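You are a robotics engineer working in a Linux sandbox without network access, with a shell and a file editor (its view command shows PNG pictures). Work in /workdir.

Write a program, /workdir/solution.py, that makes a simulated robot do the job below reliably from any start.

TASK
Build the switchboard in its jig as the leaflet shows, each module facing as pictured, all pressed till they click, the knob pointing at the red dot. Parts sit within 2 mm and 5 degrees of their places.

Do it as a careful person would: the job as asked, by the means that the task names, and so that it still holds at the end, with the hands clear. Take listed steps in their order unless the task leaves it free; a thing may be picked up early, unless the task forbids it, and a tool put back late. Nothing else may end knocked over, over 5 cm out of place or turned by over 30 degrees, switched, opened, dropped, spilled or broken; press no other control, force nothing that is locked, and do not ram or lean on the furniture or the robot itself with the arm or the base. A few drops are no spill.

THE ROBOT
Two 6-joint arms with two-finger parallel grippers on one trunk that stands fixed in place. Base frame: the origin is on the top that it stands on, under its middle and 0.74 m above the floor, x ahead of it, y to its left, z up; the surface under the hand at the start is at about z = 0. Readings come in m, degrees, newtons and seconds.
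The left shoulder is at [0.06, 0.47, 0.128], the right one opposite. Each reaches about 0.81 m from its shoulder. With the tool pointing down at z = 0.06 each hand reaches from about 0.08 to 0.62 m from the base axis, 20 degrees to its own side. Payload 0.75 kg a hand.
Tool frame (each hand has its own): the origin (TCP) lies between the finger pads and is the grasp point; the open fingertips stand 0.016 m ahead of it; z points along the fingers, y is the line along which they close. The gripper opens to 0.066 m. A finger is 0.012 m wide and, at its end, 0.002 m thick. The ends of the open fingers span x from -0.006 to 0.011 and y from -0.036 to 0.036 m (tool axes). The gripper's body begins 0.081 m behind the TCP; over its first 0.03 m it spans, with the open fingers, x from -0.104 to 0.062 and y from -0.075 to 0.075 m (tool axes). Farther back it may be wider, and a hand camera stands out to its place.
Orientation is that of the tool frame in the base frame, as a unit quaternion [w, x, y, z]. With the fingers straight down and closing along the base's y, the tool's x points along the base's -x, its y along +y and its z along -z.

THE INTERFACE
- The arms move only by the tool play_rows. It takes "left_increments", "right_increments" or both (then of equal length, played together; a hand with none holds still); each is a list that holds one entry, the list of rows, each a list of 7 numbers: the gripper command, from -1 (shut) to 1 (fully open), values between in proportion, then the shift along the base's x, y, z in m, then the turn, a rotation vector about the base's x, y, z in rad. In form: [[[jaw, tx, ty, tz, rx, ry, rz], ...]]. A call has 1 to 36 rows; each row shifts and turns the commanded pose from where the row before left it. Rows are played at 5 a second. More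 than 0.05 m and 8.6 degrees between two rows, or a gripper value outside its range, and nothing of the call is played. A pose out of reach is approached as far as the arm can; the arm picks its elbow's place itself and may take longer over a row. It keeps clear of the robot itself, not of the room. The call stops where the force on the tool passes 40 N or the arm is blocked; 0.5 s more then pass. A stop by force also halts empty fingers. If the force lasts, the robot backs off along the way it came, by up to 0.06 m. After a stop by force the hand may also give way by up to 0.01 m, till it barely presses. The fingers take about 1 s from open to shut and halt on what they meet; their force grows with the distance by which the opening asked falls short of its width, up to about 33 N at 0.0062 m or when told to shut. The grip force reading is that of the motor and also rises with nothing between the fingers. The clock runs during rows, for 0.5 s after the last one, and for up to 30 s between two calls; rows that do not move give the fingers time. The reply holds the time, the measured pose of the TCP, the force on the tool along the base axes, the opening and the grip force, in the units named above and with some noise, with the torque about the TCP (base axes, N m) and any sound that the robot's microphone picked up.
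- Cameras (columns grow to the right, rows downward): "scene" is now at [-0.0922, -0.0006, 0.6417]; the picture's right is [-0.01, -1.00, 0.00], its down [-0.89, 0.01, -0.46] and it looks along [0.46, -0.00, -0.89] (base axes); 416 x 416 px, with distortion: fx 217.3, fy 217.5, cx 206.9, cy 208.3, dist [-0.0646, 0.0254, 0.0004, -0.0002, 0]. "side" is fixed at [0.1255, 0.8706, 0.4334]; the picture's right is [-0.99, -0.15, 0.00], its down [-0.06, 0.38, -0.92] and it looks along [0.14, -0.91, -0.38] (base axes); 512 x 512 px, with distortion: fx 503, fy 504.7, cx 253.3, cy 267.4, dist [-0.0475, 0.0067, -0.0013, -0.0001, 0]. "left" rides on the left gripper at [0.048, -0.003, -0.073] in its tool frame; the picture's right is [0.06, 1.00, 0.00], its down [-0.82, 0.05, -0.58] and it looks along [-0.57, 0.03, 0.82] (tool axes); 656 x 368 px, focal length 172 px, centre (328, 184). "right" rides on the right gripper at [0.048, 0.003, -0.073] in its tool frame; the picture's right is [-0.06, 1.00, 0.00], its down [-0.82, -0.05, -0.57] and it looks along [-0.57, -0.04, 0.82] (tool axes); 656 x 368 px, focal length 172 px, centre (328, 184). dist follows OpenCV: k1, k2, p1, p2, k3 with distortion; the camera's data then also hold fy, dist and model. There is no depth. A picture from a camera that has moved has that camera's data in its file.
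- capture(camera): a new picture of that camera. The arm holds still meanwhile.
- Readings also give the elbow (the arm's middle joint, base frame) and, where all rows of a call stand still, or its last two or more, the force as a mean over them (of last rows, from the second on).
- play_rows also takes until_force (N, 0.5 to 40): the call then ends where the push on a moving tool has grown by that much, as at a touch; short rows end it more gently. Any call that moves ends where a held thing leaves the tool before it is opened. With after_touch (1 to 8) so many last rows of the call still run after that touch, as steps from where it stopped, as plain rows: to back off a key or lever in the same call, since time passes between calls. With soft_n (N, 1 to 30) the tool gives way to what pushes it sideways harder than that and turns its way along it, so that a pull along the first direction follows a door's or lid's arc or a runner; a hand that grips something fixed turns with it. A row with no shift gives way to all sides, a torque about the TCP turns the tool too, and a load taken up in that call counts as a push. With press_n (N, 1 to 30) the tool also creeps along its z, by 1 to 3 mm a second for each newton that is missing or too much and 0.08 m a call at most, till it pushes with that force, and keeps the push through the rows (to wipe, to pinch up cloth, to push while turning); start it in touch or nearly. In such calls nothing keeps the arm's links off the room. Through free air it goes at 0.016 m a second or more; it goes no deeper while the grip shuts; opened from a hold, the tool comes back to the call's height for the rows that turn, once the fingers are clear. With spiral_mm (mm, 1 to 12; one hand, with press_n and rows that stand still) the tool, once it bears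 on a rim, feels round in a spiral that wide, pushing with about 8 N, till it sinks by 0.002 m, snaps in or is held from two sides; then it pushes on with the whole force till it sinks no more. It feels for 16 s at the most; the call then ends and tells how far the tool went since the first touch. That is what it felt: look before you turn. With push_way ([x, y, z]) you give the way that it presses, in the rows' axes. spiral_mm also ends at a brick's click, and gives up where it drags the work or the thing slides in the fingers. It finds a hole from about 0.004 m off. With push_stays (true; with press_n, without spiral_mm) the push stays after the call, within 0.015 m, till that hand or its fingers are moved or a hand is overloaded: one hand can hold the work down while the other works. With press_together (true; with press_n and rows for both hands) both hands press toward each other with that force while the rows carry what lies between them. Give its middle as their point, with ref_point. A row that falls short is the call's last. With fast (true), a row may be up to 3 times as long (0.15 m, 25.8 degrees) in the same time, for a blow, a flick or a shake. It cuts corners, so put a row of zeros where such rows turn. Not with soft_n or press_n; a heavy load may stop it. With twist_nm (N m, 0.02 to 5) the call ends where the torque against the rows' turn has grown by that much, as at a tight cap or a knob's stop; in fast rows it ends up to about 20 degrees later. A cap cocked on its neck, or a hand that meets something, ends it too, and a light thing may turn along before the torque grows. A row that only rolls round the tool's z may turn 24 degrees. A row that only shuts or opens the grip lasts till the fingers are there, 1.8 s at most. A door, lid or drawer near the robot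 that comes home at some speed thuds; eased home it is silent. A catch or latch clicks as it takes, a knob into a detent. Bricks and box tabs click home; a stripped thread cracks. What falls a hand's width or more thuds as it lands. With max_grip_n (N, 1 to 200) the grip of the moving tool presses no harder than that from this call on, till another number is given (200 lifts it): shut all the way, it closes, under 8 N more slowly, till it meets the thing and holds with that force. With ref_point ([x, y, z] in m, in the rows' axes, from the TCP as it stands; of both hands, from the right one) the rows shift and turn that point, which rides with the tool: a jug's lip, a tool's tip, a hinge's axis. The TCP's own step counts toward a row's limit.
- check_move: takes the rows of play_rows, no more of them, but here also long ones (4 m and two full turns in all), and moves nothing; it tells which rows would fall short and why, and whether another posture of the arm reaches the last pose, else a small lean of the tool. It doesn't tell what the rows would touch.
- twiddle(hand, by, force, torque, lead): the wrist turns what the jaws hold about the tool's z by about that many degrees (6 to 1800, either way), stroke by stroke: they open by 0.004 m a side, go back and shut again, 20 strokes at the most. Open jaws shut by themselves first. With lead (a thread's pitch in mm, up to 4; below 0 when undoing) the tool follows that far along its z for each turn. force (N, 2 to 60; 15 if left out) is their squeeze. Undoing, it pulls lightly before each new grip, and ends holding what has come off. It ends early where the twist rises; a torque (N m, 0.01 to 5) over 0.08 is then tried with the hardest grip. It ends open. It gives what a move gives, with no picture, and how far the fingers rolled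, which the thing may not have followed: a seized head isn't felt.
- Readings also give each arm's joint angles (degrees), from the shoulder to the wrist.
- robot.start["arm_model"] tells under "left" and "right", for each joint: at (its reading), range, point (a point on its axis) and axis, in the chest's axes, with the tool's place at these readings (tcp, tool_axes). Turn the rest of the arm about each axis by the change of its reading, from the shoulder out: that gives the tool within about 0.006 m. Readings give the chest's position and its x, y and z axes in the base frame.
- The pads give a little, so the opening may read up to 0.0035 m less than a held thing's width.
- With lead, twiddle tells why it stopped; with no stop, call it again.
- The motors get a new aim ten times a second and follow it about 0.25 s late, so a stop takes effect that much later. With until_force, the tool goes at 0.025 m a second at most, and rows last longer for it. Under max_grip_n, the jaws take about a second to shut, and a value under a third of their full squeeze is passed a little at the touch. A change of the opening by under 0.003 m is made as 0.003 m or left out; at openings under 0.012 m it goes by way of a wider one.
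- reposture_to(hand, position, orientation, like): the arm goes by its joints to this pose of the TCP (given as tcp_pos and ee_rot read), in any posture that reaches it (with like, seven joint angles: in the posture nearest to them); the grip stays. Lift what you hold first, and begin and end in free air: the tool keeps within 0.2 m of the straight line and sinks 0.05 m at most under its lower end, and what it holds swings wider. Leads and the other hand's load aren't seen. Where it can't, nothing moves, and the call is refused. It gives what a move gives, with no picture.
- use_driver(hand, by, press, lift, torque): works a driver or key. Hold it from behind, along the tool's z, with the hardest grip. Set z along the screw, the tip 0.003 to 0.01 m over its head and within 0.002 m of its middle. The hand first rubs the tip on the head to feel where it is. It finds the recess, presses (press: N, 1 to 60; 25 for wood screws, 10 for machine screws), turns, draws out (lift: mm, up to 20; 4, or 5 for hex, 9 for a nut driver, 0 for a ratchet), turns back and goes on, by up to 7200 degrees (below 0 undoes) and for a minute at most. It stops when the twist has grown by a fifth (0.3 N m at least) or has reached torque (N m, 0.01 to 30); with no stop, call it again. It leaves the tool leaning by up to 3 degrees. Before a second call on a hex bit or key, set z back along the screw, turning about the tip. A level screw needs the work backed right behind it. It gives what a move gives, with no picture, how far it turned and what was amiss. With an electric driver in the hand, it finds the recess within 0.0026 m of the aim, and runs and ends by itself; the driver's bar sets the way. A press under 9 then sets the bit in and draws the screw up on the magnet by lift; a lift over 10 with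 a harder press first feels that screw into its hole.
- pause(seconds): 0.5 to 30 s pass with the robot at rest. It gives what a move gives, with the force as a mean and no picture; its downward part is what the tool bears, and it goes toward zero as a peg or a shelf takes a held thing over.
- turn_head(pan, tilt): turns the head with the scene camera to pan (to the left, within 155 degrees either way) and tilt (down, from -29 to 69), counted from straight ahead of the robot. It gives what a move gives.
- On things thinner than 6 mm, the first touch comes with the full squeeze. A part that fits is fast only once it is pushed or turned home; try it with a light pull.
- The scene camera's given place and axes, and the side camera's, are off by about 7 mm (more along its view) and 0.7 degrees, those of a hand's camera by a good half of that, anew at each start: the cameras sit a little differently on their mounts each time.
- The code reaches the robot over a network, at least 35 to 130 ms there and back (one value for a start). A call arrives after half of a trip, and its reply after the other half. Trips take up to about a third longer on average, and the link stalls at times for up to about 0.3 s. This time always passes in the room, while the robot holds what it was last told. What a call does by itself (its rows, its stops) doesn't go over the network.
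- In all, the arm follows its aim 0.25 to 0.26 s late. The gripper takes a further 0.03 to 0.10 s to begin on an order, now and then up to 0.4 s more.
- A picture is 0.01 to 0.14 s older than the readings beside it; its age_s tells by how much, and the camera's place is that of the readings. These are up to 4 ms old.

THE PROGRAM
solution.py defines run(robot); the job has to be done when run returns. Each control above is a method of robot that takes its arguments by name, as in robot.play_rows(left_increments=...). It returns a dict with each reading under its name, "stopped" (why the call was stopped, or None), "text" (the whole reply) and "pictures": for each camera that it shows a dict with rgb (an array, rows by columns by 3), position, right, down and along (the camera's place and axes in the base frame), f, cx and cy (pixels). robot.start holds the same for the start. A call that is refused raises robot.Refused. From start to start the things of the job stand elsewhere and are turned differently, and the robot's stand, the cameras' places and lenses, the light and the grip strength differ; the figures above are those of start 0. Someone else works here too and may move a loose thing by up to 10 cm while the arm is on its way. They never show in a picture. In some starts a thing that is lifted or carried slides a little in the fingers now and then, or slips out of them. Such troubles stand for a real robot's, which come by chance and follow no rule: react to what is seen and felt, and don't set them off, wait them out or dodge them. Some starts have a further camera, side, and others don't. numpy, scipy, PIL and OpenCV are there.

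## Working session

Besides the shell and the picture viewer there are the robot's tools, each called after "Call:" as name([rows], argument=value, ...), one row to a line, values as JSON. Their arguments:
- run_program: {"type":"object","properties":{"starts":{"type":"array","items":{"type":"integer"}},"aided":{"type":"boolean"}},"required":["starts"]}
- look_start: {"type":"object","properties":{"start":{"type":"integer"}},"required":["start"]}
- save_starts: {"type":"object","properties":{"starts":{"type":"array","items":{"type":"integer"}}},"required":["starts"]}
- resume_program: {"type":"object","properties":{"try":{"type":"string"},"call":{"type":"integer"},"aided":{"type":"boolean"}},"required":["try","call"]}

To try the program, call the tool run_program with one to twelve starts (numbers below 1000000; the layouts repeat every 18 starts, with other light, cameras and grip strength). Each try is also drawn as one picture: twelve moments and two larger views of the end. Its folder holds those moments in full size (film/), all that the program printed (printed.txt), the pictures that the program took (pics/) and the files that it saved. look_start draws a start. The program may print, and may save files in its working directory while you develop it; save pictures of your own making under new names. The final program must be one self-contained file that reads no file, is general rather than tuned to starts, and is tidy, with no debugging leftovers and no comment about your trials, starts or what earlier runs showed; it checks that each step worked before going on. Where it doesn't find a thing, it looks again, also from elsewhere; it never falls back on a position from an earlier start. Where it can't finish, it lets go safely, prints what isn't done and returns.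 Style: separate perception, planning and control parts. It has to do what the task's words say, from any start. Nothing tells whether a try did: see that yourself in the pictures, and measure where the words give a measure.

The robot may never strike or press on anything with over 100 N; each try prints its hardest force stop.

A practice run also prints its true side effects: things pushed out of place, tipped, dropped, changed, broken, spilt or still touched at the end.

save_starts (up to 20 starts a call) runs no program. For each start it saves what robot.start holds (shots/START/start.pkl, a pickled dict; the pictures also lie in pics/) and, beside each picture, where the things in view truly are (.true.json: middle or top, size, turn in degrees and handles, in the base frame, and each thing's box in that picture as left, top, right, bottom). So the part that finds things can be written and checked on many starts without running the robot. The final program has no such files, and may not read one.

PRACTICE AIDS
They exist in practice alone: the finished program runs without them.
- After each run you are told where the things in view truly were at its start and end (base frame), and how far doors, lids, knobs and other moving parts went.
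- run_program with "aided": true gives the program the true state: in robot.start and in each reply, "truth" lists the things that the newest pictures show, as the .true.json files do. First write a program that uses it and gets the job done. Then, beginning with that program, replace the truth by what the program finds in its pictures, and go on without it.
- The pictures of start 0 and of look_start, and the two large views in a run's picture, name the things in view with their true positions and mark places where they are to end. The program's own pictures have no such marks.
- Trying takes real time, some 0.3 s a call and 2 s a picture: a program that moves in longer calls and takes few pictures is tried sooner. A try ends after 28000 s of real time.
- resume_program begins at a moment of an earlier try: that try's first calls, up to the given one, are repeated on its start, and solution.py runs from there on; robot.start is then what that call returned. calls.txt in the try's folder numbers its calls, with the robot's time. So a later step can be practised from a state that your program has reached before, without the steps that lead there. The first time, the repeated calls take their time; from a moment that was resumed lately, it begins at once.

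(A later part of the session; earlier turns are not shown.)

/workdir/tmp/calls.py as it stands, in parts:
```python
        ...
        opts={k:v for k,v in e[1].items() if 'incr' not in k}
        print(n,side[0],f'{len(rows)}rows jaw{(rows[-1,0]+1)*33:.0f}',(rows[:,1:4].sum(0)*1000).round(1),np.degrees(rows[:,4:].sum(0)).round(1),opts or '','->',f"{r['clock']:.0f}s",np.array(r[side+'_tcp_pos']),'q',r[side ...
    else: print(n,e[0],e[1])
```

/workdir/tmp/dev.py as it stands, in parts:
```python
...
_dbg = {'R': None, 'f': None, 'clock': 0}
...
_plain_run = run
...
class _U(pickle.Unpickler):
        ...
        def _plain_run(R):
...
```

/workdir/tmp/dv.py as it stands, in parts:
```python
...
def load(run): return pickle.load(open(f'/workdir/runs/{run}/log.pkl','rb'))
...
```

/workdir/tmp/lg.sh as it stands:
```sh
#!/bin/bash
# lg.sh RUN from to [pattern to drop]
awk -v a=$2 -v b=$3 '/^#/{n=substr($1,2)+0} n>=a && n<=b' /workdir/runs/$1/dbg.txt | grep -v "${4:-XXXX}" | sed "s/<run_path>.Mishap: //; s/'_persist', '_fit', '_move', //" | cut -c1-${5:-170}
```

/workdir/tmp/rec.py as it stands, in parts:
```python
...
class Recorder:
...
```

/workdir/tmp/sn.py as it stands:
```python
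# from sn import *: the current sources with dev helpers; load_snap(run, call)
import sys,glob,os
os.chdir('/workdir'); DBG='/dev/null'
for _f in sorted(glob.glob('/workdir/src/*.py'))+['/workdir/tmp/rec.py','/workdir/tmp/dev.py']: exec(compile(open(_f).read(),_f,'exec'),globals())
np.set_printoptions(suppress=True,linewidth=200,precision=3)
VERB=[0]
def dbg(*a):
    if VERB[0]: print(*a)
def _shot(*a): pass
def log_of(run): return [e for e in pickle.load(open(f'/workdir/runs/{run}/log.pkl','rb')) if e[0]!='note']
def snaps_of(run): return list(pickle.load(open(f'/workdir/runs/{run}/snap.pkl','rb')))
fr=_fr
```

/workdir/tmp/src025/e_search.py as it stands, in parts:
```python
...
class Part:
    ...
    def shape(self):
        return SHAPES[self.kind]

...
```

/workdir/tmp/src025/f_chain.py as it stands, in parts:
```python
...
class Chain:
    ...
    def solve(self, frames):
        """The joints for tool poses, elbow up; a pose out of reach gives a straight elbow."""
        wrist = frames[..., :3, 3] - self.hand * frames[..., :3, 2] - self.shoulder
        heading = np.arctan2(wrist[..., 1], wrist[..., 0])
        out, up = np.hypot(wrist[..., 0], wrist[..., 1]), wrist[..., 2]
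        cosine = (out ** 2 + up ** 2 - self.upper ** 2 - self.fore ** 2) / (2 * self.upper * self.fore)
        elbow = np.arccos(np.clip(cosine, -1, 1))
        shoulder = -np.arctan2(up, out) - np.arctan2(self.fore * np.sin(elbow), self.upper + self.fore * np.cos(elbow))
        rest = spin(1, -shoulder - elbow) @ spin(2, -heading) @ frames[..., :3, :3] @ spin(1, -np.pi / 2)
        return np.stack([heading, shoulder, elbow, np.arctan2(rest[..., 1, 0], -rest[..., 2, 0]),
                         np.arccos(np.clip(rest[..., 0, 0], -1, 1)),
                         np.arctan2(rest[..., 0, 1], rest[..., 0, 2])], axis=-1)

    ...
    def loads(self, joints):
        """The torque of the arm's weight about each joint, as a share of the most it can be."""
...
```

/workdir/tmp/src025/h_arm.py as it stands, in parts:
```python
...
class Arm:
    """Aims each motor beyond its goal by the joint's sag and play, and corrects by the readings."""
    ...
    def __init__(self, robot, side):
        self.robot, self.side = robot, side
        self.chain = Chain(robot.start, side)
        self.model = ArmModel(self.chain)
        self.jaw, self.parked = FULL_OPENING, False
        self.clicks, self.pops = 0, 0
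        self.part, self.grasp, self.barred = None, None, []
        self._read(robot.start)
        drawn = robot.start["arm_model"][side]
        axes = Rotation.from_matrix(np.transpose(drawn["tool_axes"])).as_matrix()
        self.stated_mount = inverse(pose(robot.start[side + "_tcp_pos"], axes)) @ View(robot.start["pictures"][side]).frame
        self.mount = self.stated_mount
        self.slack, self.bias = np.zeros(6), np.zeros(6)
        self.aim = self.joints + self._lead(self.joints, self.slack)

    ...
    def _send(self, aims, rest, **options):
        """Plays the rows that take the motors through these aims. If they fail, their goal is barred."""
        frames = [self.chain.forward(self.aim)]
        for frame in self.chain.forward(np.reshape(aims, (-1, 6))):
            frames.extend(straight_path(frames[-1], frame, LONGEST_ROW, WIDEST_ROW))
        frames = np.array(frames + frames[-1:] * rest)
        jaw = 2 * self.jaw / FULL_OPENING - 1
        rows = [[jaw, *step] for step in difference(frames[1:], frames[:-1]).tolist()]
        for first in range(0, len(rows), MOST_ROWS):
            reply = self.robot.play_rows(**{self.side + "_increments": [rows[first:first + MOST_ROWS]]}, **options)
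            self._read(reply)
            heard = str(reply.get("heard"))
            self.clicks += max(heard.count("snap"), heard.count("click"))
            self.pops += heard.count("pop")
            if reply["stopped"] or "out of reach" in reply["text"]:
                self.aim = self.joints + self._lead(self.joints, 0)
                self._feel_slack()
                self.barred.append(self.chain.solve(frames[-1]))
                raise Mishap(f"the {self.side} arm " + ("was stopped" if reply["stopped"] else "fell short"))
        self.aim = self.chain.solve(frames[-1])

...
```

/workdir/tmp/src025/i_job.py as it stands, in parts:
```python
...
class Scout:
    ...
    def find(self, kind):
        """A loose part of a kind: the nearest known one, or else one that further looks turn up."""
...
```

```bash
cd /workdir && cat > tmp/q3.py <<'EOF'
from sn import *
import re
for run in sorted(sum((glob.glob(f'runs/{a}*/log.pkl') for a in sys.argv[1:]),[])):
    run=run.split('/')[1]; L=log_of(run)
    for n,e in enumerate(L):
        r=e[2]
        if e[0]=='play_rows' and isinstance(r,dict) and (r['stopped'] or 'out of reach' in r['text']):
            side=[k for k in e[1] if 'increments' in k][0].split('_')[0]
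            t=r['text']; i=t.find('out of reach'); 
            print(run[-7:],n,side,len(e[1][side+'_increments'][0]),np.round(r[side+'_joint angles']).astype(int)[[0,1,3,4,5,6]],np.round(r[side+'_tcp_pos'],2),np.round(r[side+'_force']),str(r['stopped'])[:90],'|',t[max(0,i-30):i+130].replace('\n',' ') if i>=0 else '')
        elif isinstance(r,str): print(run,n,'REFUSED',r[:200])
EOF
cd tmp; python3 q3.py 024 025
```

```text
start11 413 right 2 [ 57  31  77  18  67 -66] [ 0.29 -0.01  0.07] [ 0. -2.  5.] stopped in row 2 (right hand): the force on the tool passed its limit at 40 N (the reading | 
_start9 274 left 2 [ 52  26  88  12  55 -41] [0.34 0.06 0.06] [-2.  2.  5.] stopped in row 2 (left hand): the force on the tool passed its limit at 41 N (the readings | 
_start9 294 left 2 [ 52  25  88  11  55 -41] [0.34 0.06 0.06] [-1.  3.  5.] stopped in row 2 (left hand): the force on the tool passed its limit at 40 N (the readings | 
start19 106 left 1 [ 59  22  93  -3  65 -30] [0.29 0.1  0.06] [ 3. -0.  3.] stopped in row 1 (left hand): the force on the tool passed its limit at 40 N (the readings | 
start19 191 right 1 [ 66  36  71   6  55 152] [0.28 0.06 0.06] [0. 1. 0.] None | , -0.2659, 0.3358] right hand out of reach, approached as far as the arm can: row 1 (row 1: the arm can't take that pose from this posture; short by 0.0 m and 4
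start23 53 left 14 [ 60  -6 126   1  66  26] [0.19 0.24 0.09] [-0. -0.  0.] stopped in row 7 (left hand): the held thing left the tool; the commanded pose is now the  | 
start23 150 left 31 [ 26   2 124  47  81 -69] [0.23 0.22 0.12] [ 1. -1.  2.] stopped in row 22 (left hand): the held thing left the tool; the commanded pose is now the | 
start23 360 left 12 [-28 -20 142   0  78  29] [0.19 0.54 0.08] [ 1. -0.  3.] None | 189, 0.448, 0.4301] left hand out of reach, approached as far as the arm can: row 10 (row 10: the arm would meet the robot's body; short by 0.013 m and 3.0 degr
start23 447 right 10 [ 42 -35 152  -3  62  37] [ 0.18 -0.37  0.07] [6. 2. 4.] None | 9, -0.5539, 0.407] right hand out of reach, approached as far as the arm can: row 9 (row 9: the arm would meet the robot's body; short by 0.003 m and 0.0 degree
start24 152 right 10 [ 20 -27 145   3  75  23] [ 0.19 -0.41  0.09] [-0. -1.  4.] None | 01, -0.498, 0.422] right hand out of reach, approached as far as the arm can: row 8 (row 8: the arm would meet the robot's body; short by 0.023 m and 2.0 degree
start24 245 right 12 [ 25 -34 147   5  79 -22] [ 0.16 -0.41  0.1 ] [-0.  0.  3.] None | , -0.5199, 0.4099] right hand out of reach, approached as far as the arm can: row 9 (row 9: the arm would meet the robot's body; short by 0.014 m and 3.0 degree
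start24 338 right 10 [ 29 -25 149   4  70   3] [ 0.17 -0.39  0.06] [ 2. -1.  1.] None | 2, -0.505, 0.4249] right hand out of reach, approached as far as the arm can: row 9 (row 9: the arm would meet the robot's body; short by 0.008 m and 1.0 degree
start24 428 left 10 [ -3 -25 149   0  71  -7] [0.19 0.48 0.07] [-1. -1.  3.] None | 013, 0.4661, 0.425] left hand out of reach, approached as far as the arm can: row 9 (row 9: the arm would meet the robot's body; short by 0.007 m and 0.0 degree
start24 529 left 10 [  2 -26 146   1  73 -29] [0.2  0.46 0.08] [ 4.  0. -0.] None | 51, 0.4731, 0.4241] left hand out of reach, approached as far as the arm can: row 8 (row 8: the arm would meet the robot's body; short by 0.014 m and 2.0 degree
start24 617 left 10 [ -6 -26 146  -1  74  18] [0.2  0.49 0.08] [ 0. -1.  2.] None | .018, 0.462, 0.424] left hand out of reach, approached as far as the arm can: row 8 (row 8: the arm would meet the robot's body; short by 0.013 m and 2.0 degree
start25 150 right 1 [ 65  36  69  -1  73 156] [ 0.29 -0.    0.06] [0. 2. 1.] None | 2, -0.267, 0.3348] right hand out of reach, approached as far as the arm can: row 1 (row 1: the arm can't take that pose from this posture; short by 0.0 m and 3
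start25 216 right 1 [ 64  33  74   0  71 -25] [ 0.29 -0.02  0.06] [1. 2. 0.] None | 1, -0.277, 0.3461] right hand out of reach, approached as far as the arm can: row 1 (row 1: the arm can't take that pose from this posture; short by 0.0 m and 4
start25 263 right 6 [  62   -3  132   20   50 -100] [ 0.15 -0.19  0.05] [ 0. -2.  8.] stopped in row 6 (right hand): the force on the tool passed its limit at 43 N (the reading | 
start25 362 right 12 [ 52 -37 151  -1  66 -41] [ 0.15 -0.36  0.08] [2. 4. 1.] None | , -0.5769, 0.4029] right hand out of reach, approached as far as the arm can: row 10 (row 10: the arm would meet the robot's body; short by 0.011 m and 2.0 degr
start25 415 right 23 [ 36 -35 152  -2  63  31] [ 0.18 -0.39  0.07] [ 4.  2. -0.] None | 9, -0.5411, 0.409] right hand out of reach, approached as far as the arm can: row 21 (row 21: the arm would meet the robot's body; short by 0.009 m and 3.0 degr
start30 127 left 1 [ 62  30  80  -2  72 -26] [0.29 0.05 0.06] [-1.  2. -2.] None | 153, 0.292, 0.3589] left hand out of reach, approached as far as the arm can: row 1 (row 1: the arm can't take that pose from this posture; short by 0.0 m and 3
start30 238 right 1 [ 65  38  65  -1  74 -25] [0.29 0.01 0.06] [-0.  1.  0.] None | 7, -0.2591, 0.327] right hand out of reach, approached as far as the arm can: row 1 (row 1: the arm can't take that pose from this posture; short by 0.0 m and 3
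start30 261 right 1 [ 64  33  75  -2  70 155] [ 0.29 -0.02  0.06] [ 2.  3. -0.] None | 9, -0.2789, 0.348] right hand out of reach, approached as far as the arm can: row 1 (row 1: the arm can't take that pose from this posture; short by 0.0 m and 3
start31 418 right 4 [ 51  23  83  -1  67 -39] [ 0.36 -0.1   0.1 ] [-0.  0.  1.] stopped in row 4 (right hand): the held thing left the tool; the commanded pose is now the | 
start31 469 right 10 [ 29 -19 144   3  72  28] [ 0.18 -0.39  0.07] [0. 0. 3.] None | 9, -0.489, 0.4311] right hand out of reach, approached as far as the arm can: row 9 (row 9: the arm would meet the robot's body; short by 0.005 m and 0.0 degree
start35 57 left 15 [ 61  -8 120  -1  69 -65] [0.2  0.22 0.12] [-0.  1.  0.] stopped in row 6 (left hand): the held thing left the tool; the commanded pose is now the  | 
```

```bash
cd /workdir/tmp && python3 ov.py 025_start23 297,387,457 3 70 && cp a.png b.png && python3 ov.py 025_start20 44,46,49,51,53 3 184 && python3 -c "
import cv2,numpy as np
a,b=cv2.imread('a.png'),cv2.imread('b.png'); w=min(a.shape[1],b.shape[1]); cv2.imwrite('a.png',np.vstack([b[:,:w],a[:,:w]]))"; grep -h "recognise.*-> [a-z]" ../runs/02[45]*/dbg.txt | awk '{for(i=1;i<=NF;i++) if($i=="->") print $(i+2)}' | sort -n | uniq -c | tr '\n' ';' | tr -s ' '
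```

```text
 1 0.83; 1 0.88; 1 0.89; 1 0.97; 1 1.11; 1 1.13; 1 1.20; 1 1.21; 1 1.22; 6 1.23; 1 1.24; 3 1.25; 2 1.26; 2 1.27; 5 1.28; 10 1.29; 9 1.30; 10 1.31; 10 1.32; 12 1.33; 10 1.34; 16 1.35; 17 1.36; 28 1.37; 23 1.38; 11 1.39;
```

View /workdir/tmp/a.png

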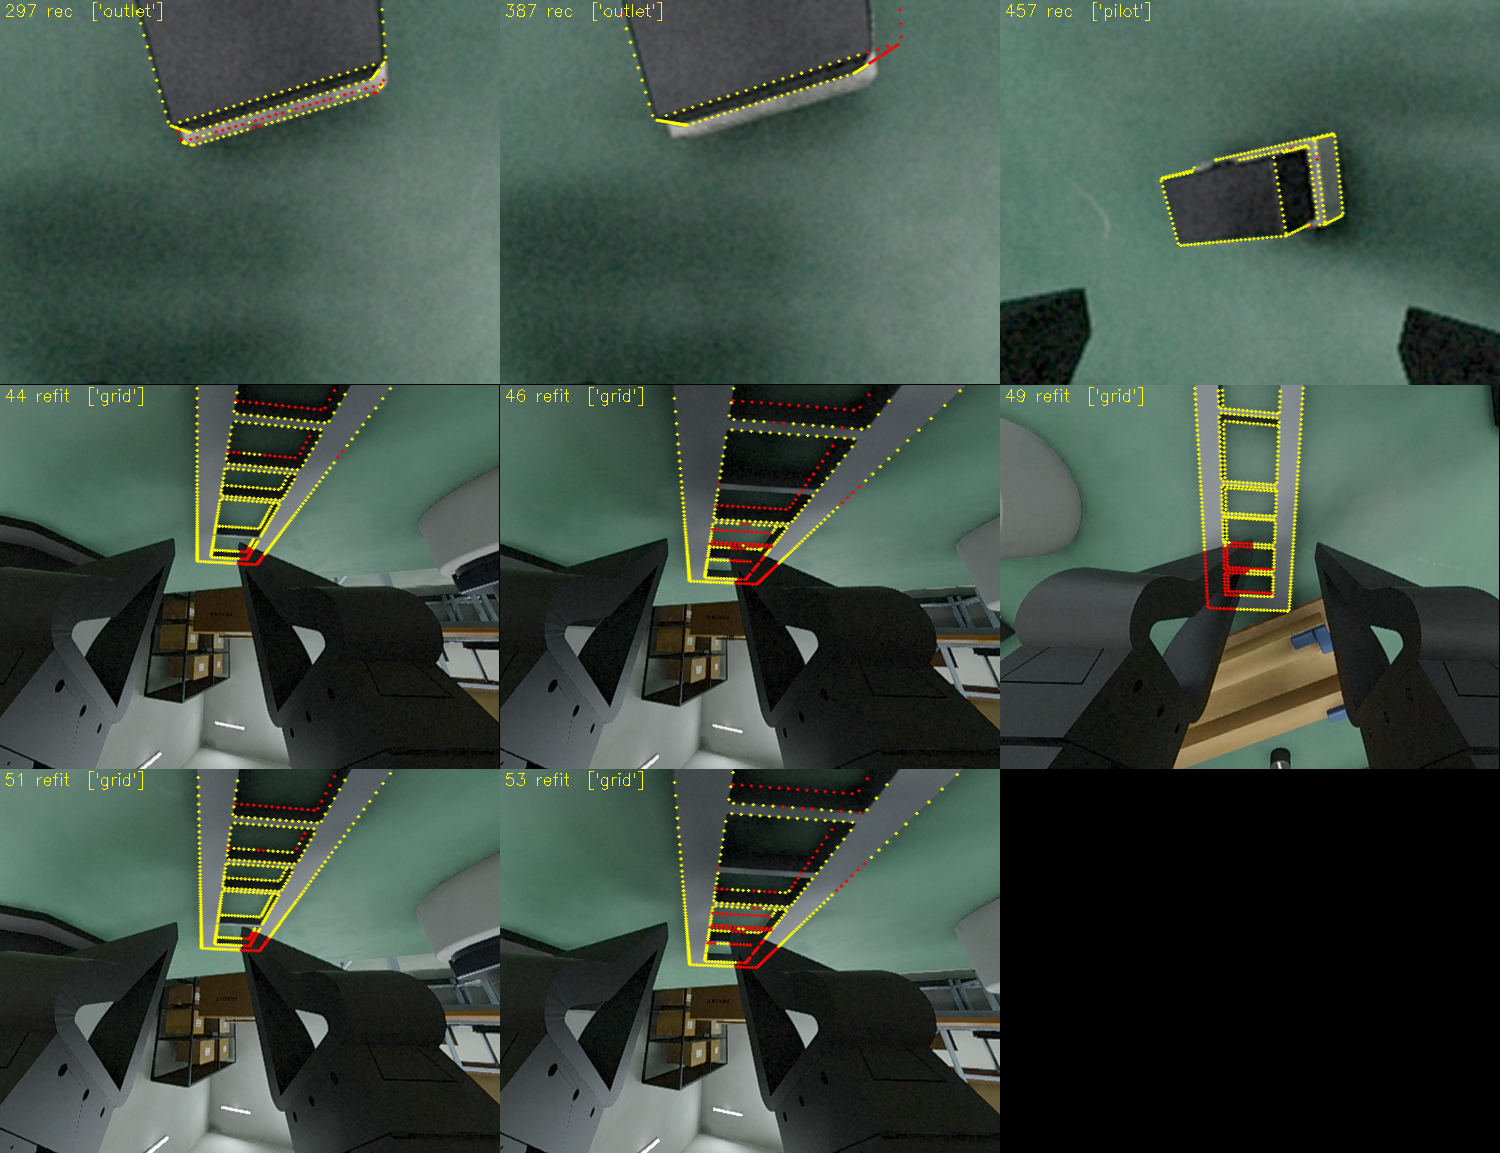

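```bash
cd /workdir && tmp/lg.sh 025_start19 228 254 "XX" 150; tmp/lg.sh 025_start25 256 308 "XX" 150
```

```text
#228 387s PICK right rocker (0.412,-0.117,-0.000) upright y-60 lean 15 w45
#230 390s    refit rocker -> rocker 0.91 [-0.4  0.9 -0.9  0.4 -0.  -0.6]
#232 392s    refit rocker -> rocker 0.87 [-0.5 -0.3 -0.   0.9  0.4  0.1]
#234 395s   jaw 0 -> 43.8
#236 397s    held rocker -> 0.97 slip [-1.1 -0.1  0.  -0.  -0.6  0.1]
#236 397s SEAT right rocker
#238 399s    held rocker -> 0.92 slip [ 0.  -0.   0.   0.  -0.2 -0. ]
#238 399s    sight board [-0.1 -0.3 -0.5  0.2 -0.3 -0. ] part in board [-1.4 -5.4 86.9  0.2 -0.4 -2. ]
#239 401s       step 3 to z 73.0 err [-8.8 -0.7  7.1  0.1  1.4] [4.4 7.4 0.6]
#240 402s       step 5 to z 62.0 err [-2.8  2.7  2.5  0.1  0.3] [3.3 5.9 0.4]
#241 402s    held rocker -> 0.87 slip [-0.  -0.   0.   0.   0.4  0.1]
#241 402s    sight board [ 0.5 -0.2  0.  -0.2 -0.2 -0.1] part in board [-12.9  -0.8  64.6  -7.1   9.3  -0.2]
#242 404s       step 2 to z 73.0 err [ 0.5 -1.1 -9.  -0.8 -0.8] [ 3.1  6.2 -1.1]
#243 405s       step 1 to z 62.0 err [-0.4 -0.7  0.8 -0.   0.1] [ 5.7  7.3 -0.9]
#244 405s    held rocker -> 0.85 slip [ 0.  -0.   0.   0.2  0.2  0.1]
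#244 405s    sight board [-0.1  0.1  0.   0.1  0.1 -0. ] part in board [-10.6  -3.8  62.7  -6.8   8.9   0.2]
#245 406s       step 4 to z 55.0 err [-3.1  0.4  5.8  0.3  0.7] [1.2 0.7 2.6]
#246 408s       step 5 to z 49.5 err [-1.5  1.1 -3.9 -0.5 -0.3] [0.4 0.1 2.5]
#247 413s       step 20 to z 28.0 err [-0.7  1.   4.4  1.3  0.4] [-3.3 -6.7  3.5]
#248 413s    held rocker -> 0.92 slip [ 0.1  0.1  0.  -0.  -0.4 -0.2]
#248 413s    sight board [ 0.  -0.1 -0.   0.   0.5 -0.1] part in board [-12.4   0.6  32.4   1.9   0.8  -1. ]
#249 415s       step 9 to z 66.5 err [ 8.6  1.6 -1.7  1.4 -0.4] [ 0.6  0.7 -3.6]
#250 416s       step 3 to z 71.5 err [-4.1 -2.7  4.1 -0.2  1.1] [ 5.2  8.3 -0.4]
#251 418s       step 4 to z 60.5 err [-2.7  1.1  5.9  0.2  0.6] [0.9 1.1 2.8]
#252 418s    held rocker -> 0.89 slip [-0.8 -0.1  0.9  0.3 -8.2 -0.7]
#252 418s !!! MISHAP the board is not seen clearly ['seat', '_enter', '_sight_held', 'sight', '_fit_board']
#253 419s SEAT right rocker
#256 426s   let go (0.144,-0.201,-0.000) upright y-31 [-1.8 -2.9  3.5]
#257 427s   jaw 58 -> 58.0
#258 429s PICK right rocker (0.144,-0.202,-0.000) upright y-31 lean 15 w45
#260 431s    refit rocker -> rocker 0.90 [ 0.4  0.3 -0.4  0.2  0.7 -0.2]
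#262 433s    refit rocker -> rocker 0.84 [ 0.2 -0.6  0.   0.6  0.8 -0.5]
#263 435s !!! MISHAP the right arm was stopped ['pick', 'go', 'follow', 'follow_joints', '_send']
#264 438s PICK right rocker (0.144,-0.202,-0.001) upright y-32 lean 16 w45
#266 444s    refit rocker -> rocker 1.00 [-0.4 -0.5 -0.4 -0.1  0.2  0. ]
#268 446s    refit rocker -> rocker 1.00 [ 0.7 -0.8  0.5 -1.3 -1.6 -0.2]
#270 450s   jaw 0 -> 43.9
#272 451s    held rocker -> 0.98 slip [-0.  -0.1  0.  -0.5  0.1  0.2]
#272 451s SEAT right rocker
#274 455s    held rocker -> 0.99 slip [-0.1  0.   0.  -0.2  0.  -0.2]
#274 455s    sight board [ 0.3 -0.6 -0.9  0.1 -0.5  0. ] part in board [-21.7  -5.6  94.5   1.3  -0.6  -1.7]
#275 456s       step 4 to z 73.0 err [-9.  -1.9  4.1 -0.5  1.9] [0.7 1.3 2.8]
#276 458s       step 5 to z 62.0 err [-3.2  0.7 -0.7 -0.5  0.3] [ 4.   5.1 -0.8]
#277 458s    held rocker -> 0.98 slip [-0.1  0.1  0.  -0.  -0.4  0. ]
#277 458s    sight board [-0.3 -0.   0.1 -0.1  0.1  0.1] part in board [-36.   -2.2  61.1  -7.3   9.3  -0.6]
#278 460s       step 3 to z 55.0 err [-1.9 -0.1  1.7  0.1  0.2] [4.1 4.4 0.4]
#279 461s       step 3 to z 49.5 err [-1.6  1.6 -3.3 -0.2 -0. ] [-1.1 -0.3  1.4]
#280 466s       step 20 to z 28.0 err [0.6 1.8 9.2 2.  0.1] [ -9.4 -12.3  15.1]
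#281 466s    held rocker -> 1.00 slip [ 0.1 -0.   0.   0.3  2.2 -0.4]
#281 466s    sight board [ 0.4  0.3 -0.1 -0.2  0.7 -0.2] part in board [-34.4   0.8  37.4   2.5   2.6  -1.1]
#282 469s       step 9 to z 71.4 err [12.   6.3  2.6  2.1 -0.4] [ 1.3 -0.8 -3. ]
#283 470s       step 3 to z 71.5 err [-5.9 -6.9  2.1 -0.5  1.4] [-4.7 -3.8 -0.9]
#284 472s       step 4 to z 60.5 err [-5.   3.8  0.3 -0.1  0.7] [-0.2  0.5  2.3]
#285 472s    held rocker -> 0.97 slip [-0.1  0.   0.   0.3 -0.2 -0.2]
#285 472s    sight board [-2.7 -1.7  3.8 -1.6 -0.1 -1.2] part in board [-38.2   2.4  58.2  -7.4  11.3   1.4]
#286 473s       step 2 to z 71.5 err [ 2.8 -0.6  1.3  0.6 -0.4] [ 3.3  3.4 -2.7]
#287 475s       step 4 to z 60.5 err [-0.1 -0.4 -3.  -0.6 -0.4] [-1.1 -1.9  1.5]
#288 475s    held rocker -> 0.97 slip [ 0.1 -0.   0.   0.1  0.6  0. ]
#288 475s    sight board [ 0.  -0.   0.2 -0.5 -0.4 -0. ] part in board [-33.1  -3.4  57.7  -8.   10.    0.2]
#289 476s       step 2 to z 53.5 err [-2.   1.7  0.7  0.   0.5] [ 0.2 -0.1  1.8]
#290 478s       step 3 to z 48.0 err [-0.3  1.3 -1.   0.4  0. ] [-0.3  0.7  1.8]
#291 482s       step 20 to z 26.5 err [ 0.2  3.8 10.3  1.5  0.4] [-4.3 -7.9 13.4]
#292 482s    held rocker -> 0.99 slip [-0.  -0.1 -0.   0.2 -0.1  0.1]
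#292 482s    sight board [ 2.9  1.5 -4.   2.2  0.6  1.4] part in board [-34.    1.2  39.5   1.9  -1.8  -4.5]
#293 485s       step 9 to z 73.5 err [13.7  0.7  1.7  1.  -0.7] [ 0.7  0.6 -4.1]
#294 487s       step 3 to z 72.0 err [-10.8  -0.4   4.6   0.2   2. ] [0.7 1.2 1.6]
#295 489s       step 5 to z 61.0 err [-2.2 -0.8 -1.6 -0.7  0.1] [4.6 5.7 0.2]
#296 489s    held rocker -> 0.98 slip [-0.   0.   0.   0.   0.1 -0. ]
#296 489s    sight board [-0.2  0.1  0.2  0.1  0.   0. ] part in board [-34.1  -3.9  59.1  -7.8   9.4   0.1]
#297 490s       step 3 to z 54.0 err [-0.7  0.5  0.7  0.1  0. ] [ 3.5  4.5 -0.6]
#298 492s       step 3 to z 48.5 err [-1.9  1.  -0.2  0.1  0. ] [-0.6  0.3  2.2]
#299 496s       step 20 to z 27.0 err [-1.   0.2  1.5  1.3 -0.2] [-6.5 -8.9  8.5]
#300 496s    held rocker -> 0.96 slip [ 0.  -0.1 -0.   0.2 -0.2  0.2]
#300 496s    sight board [-0.2 -0.2 -0.2  0.  -0.2 -0.2] part in board [-34.4   0.2  28.7   0.9  -0.4  -1.1]
#306 503s   pushed [-0.2  0.8 -0.3 -0.9 -1.  -1.1] [ -8.4 -11.   21.6] clicks 3 pops 0
#306 503s   let go (0.293,-0.045,0.021) upright y-92 [ -8.4 -11.   21.6]
#307 504s   jaw 54 -> 54.0
#308 506s SECURED rocker
```

```bash
cd /workdir/tmp && cat > q4.py <<'EOF'
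from sn import *
L=log_of('025_start19'); print(L[239][2]['text']); print(np.round(L[239][1]['right_increments'][0],4))
EOF
python3 q4.py; head -50 k4.py
```

```text
clock: 400.7
left_tcp_pos: [0.2999, 0.4753, 0.2614]
left_ee_rot: [-0.024, 0.007, 1.0, 0.013]
left_force: [0.5, 0.1, 0.2]
left_wrist_torque: [0.02, -0.01, 0.02]
left_grip_width: 0.0538
left_gripper_force: 0.0
left_joint angles: [0.0, -20.3, 0.0, 104.5, -1.6, 98.8, -1.0]
left_elbow: [0.0118, 0.4701, 0.4298]
right_tcp_pos: [0.2825, 0.0436, 0.1218]
right_ee_rot: [-0.14, 0.707, -0.668, -0.188]
right_force: [4.4, 7.4, 0.6]
right_wrist_torque: [-0.12, 0.05, 0.08]
right_grip_width: 0.0438
right_gripper_force: 32.8
right_joint angles: [60.6, 28.1, 0.0, 74.4, 20.0, 57.7, -40.5]
right_elbow: [0.1549, -0.301, 0.3652]
right joints allow a turn about the tool's z of: [210.0, -130.0]
chest position: [0.0001, 0.0001, 0.1281]
chest axes: [[1.0, 0.0, 0.0], [0.0, 1.0, 0.0], [0.0, 0.0, 1.0]]
head pan, tilt: [-0.1, 62.0]
stops so far: 1, the hardest at 40 N
[[-1.     0.003 -0.002  0.014  0.082  0.03   0.029]
 [-1.     0.003  0.002 -0.005  0.054  0.039  0.03 ]
 [-1.     0.003  0.002 -0.005  0.055  0.04   0.031]]
import numpy as np
np.set_printoptions(suppress=True,linewidth=220,precision=2)
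R=np.load('k3.npy'); seq=[]; cur=[]
for r in R:
    if r[20]>9 and (not cur or (r[-1]==cur[-1][-1]+1)): cur.append(r)
    else:
        if len(cur)>5: seq.append(np.array(cur))
        cur=[r] if r[20]>9 else []
for s in seq:
    d=np.degrees(s[-2:,:6].mean(0)-s[:2,:6].mean(0)); t=s[-2:,6:12].mean(0)-s[:2,6:12].mean(0)
    print(int(s[0,-2]),int(s[0,-3]),int(s[0,-1]),len(s),'dq',d,'tau',t,'ratio',(d/t)[1:5],'F',s[-1,18:21])
s=seq[2]; print(np.c_[np.degrees(s[:,:6]),s[:,6:12],s[:,18:21]])
s=seq[0]; print(np.c_[np.degrees(s[:,:6]),s[:,6:12],s[:,18:21]])
```

```bash
cd /workdir && cat > tmp/md.py <<'EOF'
# md.py SRC RUN... : replays whole runs with their sources and dumps every motion
import sys,glob,os
os.chdir('/workdir'); DBG='/dev/null'
src=sys.argv[1]
for _f in sorted(glob.glob(f'/workdir/{src}/*.py'))+['/workdir/tmp/rec.py','/workdir/tmp/dev.py']: exec(compile(open(_f).read(),_f,'exec'),globals())
def dbg(*a): pass
def _shot(*a): pass
def _snap(*a): pass
class End(Exception): pass
class Fake:
    class Refused(Exception): pass
    def __getattr__(s,n):
        def f(**k): raise End()
        return f
old=Arm.follow_joints; old_send=Arm._send
for run in sys.argv[2:]:
    out=[]
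    def fj(arm,path,rest=0,free=True,**k):
        names=[f.name for f in traceback.extract_stack() if f.name not in('new','fj')]
        rec=dict(side=arm.side,path=np.array(path),rest=rest,free=free,q0=arm.joints,aim0=arm.aim,bias=arm.bias,slack0=arm.slack,part=arm.part and arm.part.kind,who=names[-4:],t0=arm.clock)
        out.append(rec); old(arm,path,rest,free,**k); rec.update(q1=arm.joints,aim1=arm.aim,slack1=arm.slack,force=arm.force,call=len(_dbg['R'].log)-1,t1=arm.clock,loads=arm.chain.loads(arm.joints))
    def snd(arm,aims,rest,**k):
        if len(aims): out[-1]['aims']=np.array(aims)
        return old_send(arm,aims,rest,**k)
    Arm.follow_joints=fj; Arm._send=snd
    R=_dbg['R']=Recorder(Fake(),run,10**6)
    try: _plain_run(R)
    except End: pass
    except AssertionError as e: print('differs',e)
    pickle.dump([r for r in out if 'q1' in r],open(f'runs/{run}/moves.pkl','wb')); print(run,len(out),flush=True)
EOF
(python3 tmp/md.py tmp/src025 025_start19 025_start21 025_start22 025_start23 025_start24 025_start20 | grep -v Mishap &
python3 tmp/md.py tmp/src025 025_start30 025_start31 025_start33 025_start34 025_start35 025_start25| grep -v Mishap; wait)
```

```text
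025_start30 272
025_start31 369
Not done: rocker, rocker, rocker, regulator, outlet, plate, knob (too many mishaps)
025_start33 139
Not done: rocker, rocker, rocker, regulator, outlet, plate, knob (too many mishaps)
025_start34 95
025_start35 272
Not done: rocker, regulator, outlet, plate, knob (too many mishaps)
025_start25 304
Not done: rocker, regulator, outlet, plate, knob (too many mishaps)
025_start19 183
Not done: pilot, rocker, rocker, rocker, regulator, outlet, plate, knob (too many mishaps)
025_start21 171
025_start22 296
Not done: rocker, regulator, outlet, plate, knob (the rocker was not found)
025_start23 342
Not done: pilot, rocker, rocker, rocker, regulator, outlet, plate, knob (the pilot was not found)
025_start24 420
Not done: grid, pilot, rocker, rocker, rocker, regulator, outlet, plate, knob (too many mishaps)
025_start20 223
```

```bash
cd /workdir/tmp && cat > q5.py <<'EOF'
import pickle,glob,numpy as np
np.set_printoptions(suppress=True,linewidth=220,precision=2,sign=' ')
D=np.degrees
for f in sorted(glob.glob('/workdir/runs/025*/moves.pkl')):
    M=pickle.load(open(f,'rb'))
    for side in ('left','right'):
        m=[r for r in M if r['side']==side and r['free'] and r['rest']]
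        if len(m)<25: continue
        e=D(np.array([r['aim1']-r['q1'] for r in m])); s=np.array([r['slack1'] for r in m]); ld=np.array([r['loads'] for r in m]); o=[]
        for j in range(5):
            k=np.abs(s[:,j])>.9
            A=np.c_[np.ones(len(m)),ld[:,j],s[:,j]*(1+1.1*np.abs(ld[:,j])*(j==1))][k]
            c=np.linalg.solve(A.T@A+np.diag([.5,.01,.01]),A.T@e[k,j]); o.append(f'{c[0]:5.2f}{c[1]:6.2f}{c[2]:5.2f} ±{np.std(A@c-e[k,j]):.2f}')
        print(f[-12:-10],side[0],f'{len(m):3d}',' |'.join(o))
EOF
python3 q5.py
```

```text
19 l  37  0.06  0.00 0.18 ±0.25 |-0.50 -1.01 0.64 ±0.31 | 0.46 -1.73 0.38 ±0.62 | 0.02  0.47 0.25 ±0.45 | 0.35 -0.72 0.25 ±0.46
19 r  53  0.24  0.00 0.07 ±0.54 |-2.62  3.97 0.37 ±2.25 | 9.82-21.30 0.87 ±6.64 |-0.00  2.03 0.16 ±0.58 | 4.70  8.24 0.27 ±4.93
20 l 153  0.15  0.00 0.15 ±0.14 |-0.17 -1.91 0.54 ±0.23 |-0.55 -0.03 0.31 ±0.22 |-0.09  0.28 0.11 ±0.16 | 0.05 -1.49 0.21 ±0.24
21 l  30  0.06  0.00 0.10 ±0.19 |-0.28 -1.57 0.63 ±0.25 | 0.27 -1.46 0.49 ±0.43 |-0.02 -0.65 0.00 ±0.41 | 0.55 -0.33 0.24 ±0.41
21 r  60 -0.15  0.00 0.08 ±0.28 |-0.13 -1.94 0.64 ±0.27 |-0.25 -0.32 0.40 ±0.36 | 0.04 -0.99 0.15 ±0.33 | 0.13 -0.20 0.11 ±0.42
22 l  68 -0.06  0.00 0.11 ±0.19 |-0.40 -1.73 0.63 ±0.26 |-0.04 -0.65 0.34 ±0.31 |-0.07 -0.73 0.14 ±0.26 | 0.33 -0.39 0.21 ±0.32
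22 r  60 -0.14  0.00 0.19 ±0.25 |-0.27 -1.89 0.56 ±0.30 | 0.00 -0.63 0.32 ±0.42 | 0.05 -0.08 0.16 ±0.31 | 0.19 -0.45 0.12 ±0.39
23 l 152  0.18  0.00 0.16 ±0.35 | 0.26 -2.62 0.54 ±0.54 | 0.58 -2.59 0.41 ±0.76 | 0.19  0.99 0.16 ±0.61 | 1.19 -0.20 0.23 ±0.72
23 r 102 -0.17  0.00 0.25 ±0.34 |-0.65 -1.24 0.51 ±0.50 | 0.04 -0.82 0.47 ±0.58 |-0.03  4.85 0.19 ±0.64 | 0.14  0.68 0.13 ±0.52
24 l 164 -0.15  0.00 0.06 ±0.50 |-0.29 -1.21 0.55 ±0.47 | 0.72 -1.89 0.55 ±0.84 | 0.12  0.83 0.06 ±0.52 | 0.11  0.46 0.10 ±0.59
24 r 237  0.14  0.00-0.01 ±0.53 |-0.38 -0.55 0.62 ±0.65 | 1.28 -3.29 0.47 ±1.03 | 0.04  3.42 0.29 ±0.84 |-0.05  3.52 0.06 ±0.90
25 l  41 -0.01  0.00 0.19 ±0.26 |-0.27 -1.80 0.61 ±0.32 | 0.45 -1.43 0.46 ±0.43 |-0.11  0.63 0.12 ±0.34 | 0.27  0.29 0.29 ±0.36
25 r 143  0.83  0.00-0.31 ±1.25 |-1.13 -0.02 0.64 ±2.15 | 4.54-16.84 1.37 ±5.24 |-0.10  3.27 0.33 ±1.00 | 7.86  4.68 0.38 ±5.28
30 l  37 -0.31  0.00 0.20 ±0.51 |-1.07 -0.24 0.57 ±0.86 | 0.03 -2.69 0.84 ±2.10 |-0.05  1.24 0.10 ±0.33 | 1.64  0.95 0.25 ±2.03
30 r  83  0.22  0.00 0.04 ±0.67 |-2.03  1.72 0.43 ±1.37 | 5.09-13.44 0.96 ±5.35 | 0.47  1.93 0.22 ±0.59 | 4.86  6.06 0.63 ±5.15
31 l  33  0.14  0.00 0.29 ±0.28 |-0.51 -1.80 0.67 ±0.44 | 0.56 -1.46 0.35 ±0.65 |-0.01 -2.07 0.03 ±0.61 | 0.33  0.31 0.19 ±0.71
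31 r 156 -0.26  0.00 0.18 ±0.45 |-0.47 -1.31 0.58 ±0.58 | 0.94 -2.21 0.45 ±1.13 | 0.11  0.44 0.19 ±0.74 | 0.44  0.35 0.16 ±0.98
33 r  61 -0.12  0.00 0.16 ±0.26 |-0.32 -1.95 0.64 ±0.25 |-0.04 -0.46 0.39 ±0.36 | 0.06  0.26 0.11 ±0.47 | 0.24 -0.15 0.03 ±0.32
34 r  34  0.12  0.00 0.19 ±0.24 |-0.31 -1.60 0.58 ±0.25 |-0.44 -0.46 0.45 ±0.28 |-0.26  0.30 0.10 ±0.49 | 0.32 -0.52 0.29 ±0.31
35 l  71  0.09  0.00 0.08 ±0.19 |-0.15 -2.38 0.62 ±0.26 |-0.47 -0.40 0.47 ±0.41 | 0.07 -0.18 0.16 ±0.35 | 0.53 -0.05 0.16 ±0.49
35 r  58 -0.05  0.00 0.21 ±0.35 |-1.09 -0.98 0.58 ±0.52 | 0.66 -1.95 0.47 ±0.62 | 0.22  1.21 0.26 ±0.83 | 0.59  0.52 0.17 ±0.61
```

```bash
cd /workdir/tmp && cat > q4.py <<'EOF'
from sn import *
for run,n in (('025_start19',191),('025_start24',152),('025_start23',53),('025_start19',106),('025_start25',263)):
    r=log_of(run)[n][2]; print(run,n,[l for l in r['text'].splitlines() if 'reach' in l or 'stopp' in l or 'command' in l], [k for k in r if 'left' not in k and 'right' not in k])
for run,side in (('025_start19','right'),('025_start24','right'),('025_start23','left')):
  for r in pickle.load(open(f'/workdir/runs/{run}/moves.pkl','rb')):
    if r['side']==side and abs(r['call']-{'025_start19':191,'025_start24':152,'025_start23':53}[run])<9: print(run,r['call'],r['who'][-2:],np.degrees(r['aim1']-r['q1']).round(1),np.degrees(r['bias']).round(1),r['force'])
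EOF
python3 q4.py
```

```text
025_start19 191 ["right hand out of reach, approached as far as the arm can: row 1 (row 1: the arm can't take that pose from this posture; short by 0.0 m and 4.0 degrees)"] ['stopped', 'text', 'clock', 'chest position', 'chest axes', 'head pan, tilt', 'stops so far', 'pictures']
025_start24 152 ["right hand out of reach, approached as far as the arm can: row 8 (row 8: the arm would meet the robot's body; short by 0.023 m and 2.0 degrees)"] ['stopped', 'text', 'clock', 'chest position', 'chest axes', 'head pan, tilt', 'pictures']
025_start23 53 ['stopped in row 7 (left hand): the held thing left the tool; the commanded pose is now the measured one'] ['stopped', 'text', 'clock', 'chest position', 'chest axes', 'head pan, tilt', 'pictures']
025_start19 106 ['stopped in row 1 (left hand): the force on the tool passed its limit at 40 N (the readings are from after the stop); the commanded pose is now the measured one'] ['stopped', 'text', 'clock', 'chest position', 'chest axes', 'head pan, tilt', 'stops so far', 'pictures']
025_start25 263 ['stopped in row 6 (right hand): the force on the tool passed its limit at 43 N (the readings are from after the stop); the commanded pose is now the measured one'] ['stopped', 'text', 'clock', 'chest position', 'chest axes', 'head pan, tilt', 'stops so far', 'pictures']
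025_start19 183 ['go', 'follow'] [ 0.2  0.4 -1.8 -0.6  0.8  1. ] [ 0.1  0.5 -1.5 -0.4  1.   0.8] [1.1 1.6 2.1]
025_start19 184 ['_enter', 'follow'] [ 0.2  0.3 -2.7 -0.6  1.3  0.5] [ 0.1  0.5 -1.5 -0.8  1.1  1.1] [-3.7 -8.2 -0.6]
025_start19 186 ['go', 'follow'] [-0.1  0.7 -3.  -0.3  1.8  0.4] [ 0.1  0.5 -1.5 -0.8  1.1  1.1] [-3.  -5.9 -1.2]
025_start19 187 ['_push', 'bear'] [ 0.1  1.2 -2.2 -1.   1.8  0.9] [ 0.1  0.5 -1.5 -0.8  1.1  1.1] [-3.1 -3.   7.1]
025_start19 188 ['_push', 'bear'] [ 0.2  1.5 -1.8 -0.8  1.7  0.6] [ 0.1  0.5 -1.5 -0.8  1.1  1.1] [-1.5 -3.  11.1]
025_start19 189 ['_push', 'bear'] [ 0.   2.  -1.6 -0.9  1.8  0.7] [ 0.1  0.5 -1.5 -0.8  1.1  1.1] [-2.6 -5.  12.4]
025_start19 190 ['_push', 'bear'] [ 0.1  2.3 -1.3 -0.8  2.   0.6] [ 0.1  0.5 -1.5 -0.8  1.1  1.1] [ 2.1  3.8 20.2]
025_start19 192 ['go', 'follow'] [  0.1  -0.8 -12.   -0.9   8.9   1.9] [ 0.1  0.5 -1.5 -0.8  1.1  1.1] [ 0.1 -0.7 -3.4]
025_start19 193 ['travel', '_drive'] [ 0.5 -0.8 -8.3  0.2  9.1  0.3] [  0.1   1.7 -11.2  -0.8   8.9   1.8] [ 3.5  4.7 -0.8]
025_start19 195 ['go', 'follow'] [ 1.  -1.9 -7.  -0.1  9.7  1. ] [ 0.7  0.2 -8.1  0.4  8.9  0.4] [ 1.8 -0.7  4.2]
025_start19 197 ['go', 'follow'] [ 0.6 -3.3 -6.7  0.1 10.9  0.7] [ 0.9 -2.3 -6.9 -0.2  9.9  1.1] [0.4 0.8 3.9]
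025_start19 199 ['go', 'follow'] [ 0.7 -2.4 -8.8 -0.1 10.   1.3] [ 0.5 -3.6 -6.6  0.2 11.1  0.6] [ 0.1  0.6 -5.5]
025_start24 146 ['travel', '_drive'] [-0.2 -0.4 -0.5  0.4  0.1 -0.7] [-0.1 -0.4 -0.4  0.2  0.3 -0.1] [-4.6 -0.8  1.3]
025_start24 148 ['park', '_drive'] [-0.2 -1.8  0.1  0.4  0.3  0.2] [-0.3 -0.4  0.2  0.5  0.3 -0.5] [ 6.  -0.5  2.7]
025_start24 153 ['go', 'follow'] [-0.5 -1.7 -1.2  0.3  0.5 -0.6] [-0.1 -0.6  0.3  0.2  0.1  0. ] [ 0.   0.5 -5.2]
025_start24 154 ['park', '_drive'] [-0.8 -0.1 -1.6  0.7  0.2 -0.7] [-0.5 -0.8 -0.4  0.2  0.3 -0.5] [-2.8  1.4 -2.7]
025_start23 45 ['travel', '_drive'] [-0.2 -1.8 -0.2  0.1  0.2 -0.3] [ 0.  -0.6  0.  -0.1  0.1  0.3] [ 1.5 -4.3 -0.8]
025_start23 47 ['go', 'follow'] [ 0.1 -0.2 -0.1 -0.1  0.1 -0.1] [-0.1 -0.5 -0.  -0.1  0.3 -0.2] [-0.3  0.4  2.4]
025_start23 49 ['go', 'follow'] [ 0.2 -0.3 -0.1 -0.1  0.3  0.2] [ 0.2 -0.5 -0.  -0.3  0.3  0.1] [-0.2  0.1  3.1]
025_start23 51 ['go', 'follow'] [ 0.2 -2.  -1.  -0.3  0.8  0.4] [ 0.  -0.6 -0.1 -0.2  0.4  0.3] [ 0.1  0.4 -4.7]
025_start23 54 ['go', 'follow'] [ 0.2 -2.3 -1.5 -0.1  1.   0.2] [ 0.1 -0.7 -0.3 -0.2  0.6  0.3] [ 0.1  0.  -3.3]
025_start23 55 ['travel', '_drive'] [ 0.3 -0.8 -1.4 -0.1  0.7 -0. ] [ 0.2 -0.8 -0.7 -0.2  0.8  0.3] [-1.9  4.2  0.6]
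025_start23 57 ['travel', '_drive'] [-0.3 -1.5 -1.1  0.2  1.7 -0.2] [ 0.4 -1.  -0.6 -0.3  0.8  0.1] [ 1.8 -4.1 -0.8]
025_start23 59 ['go', 'follow'] [ 0.1 -0.2 -1.1  0.2  2.  -0.2] [-0.1 -0.2 -1.   0.1  1.9 -0.3] [ 0.  -0.2  3. ]
025_start23 61 ['go', 'follow'] [-0.3 -0.5 -0.8  0.5  1.5 -0.7] [-0.1 -0.5 -1.   0.1  2.1 -0.4] [-1.  -1.   3.8]
```

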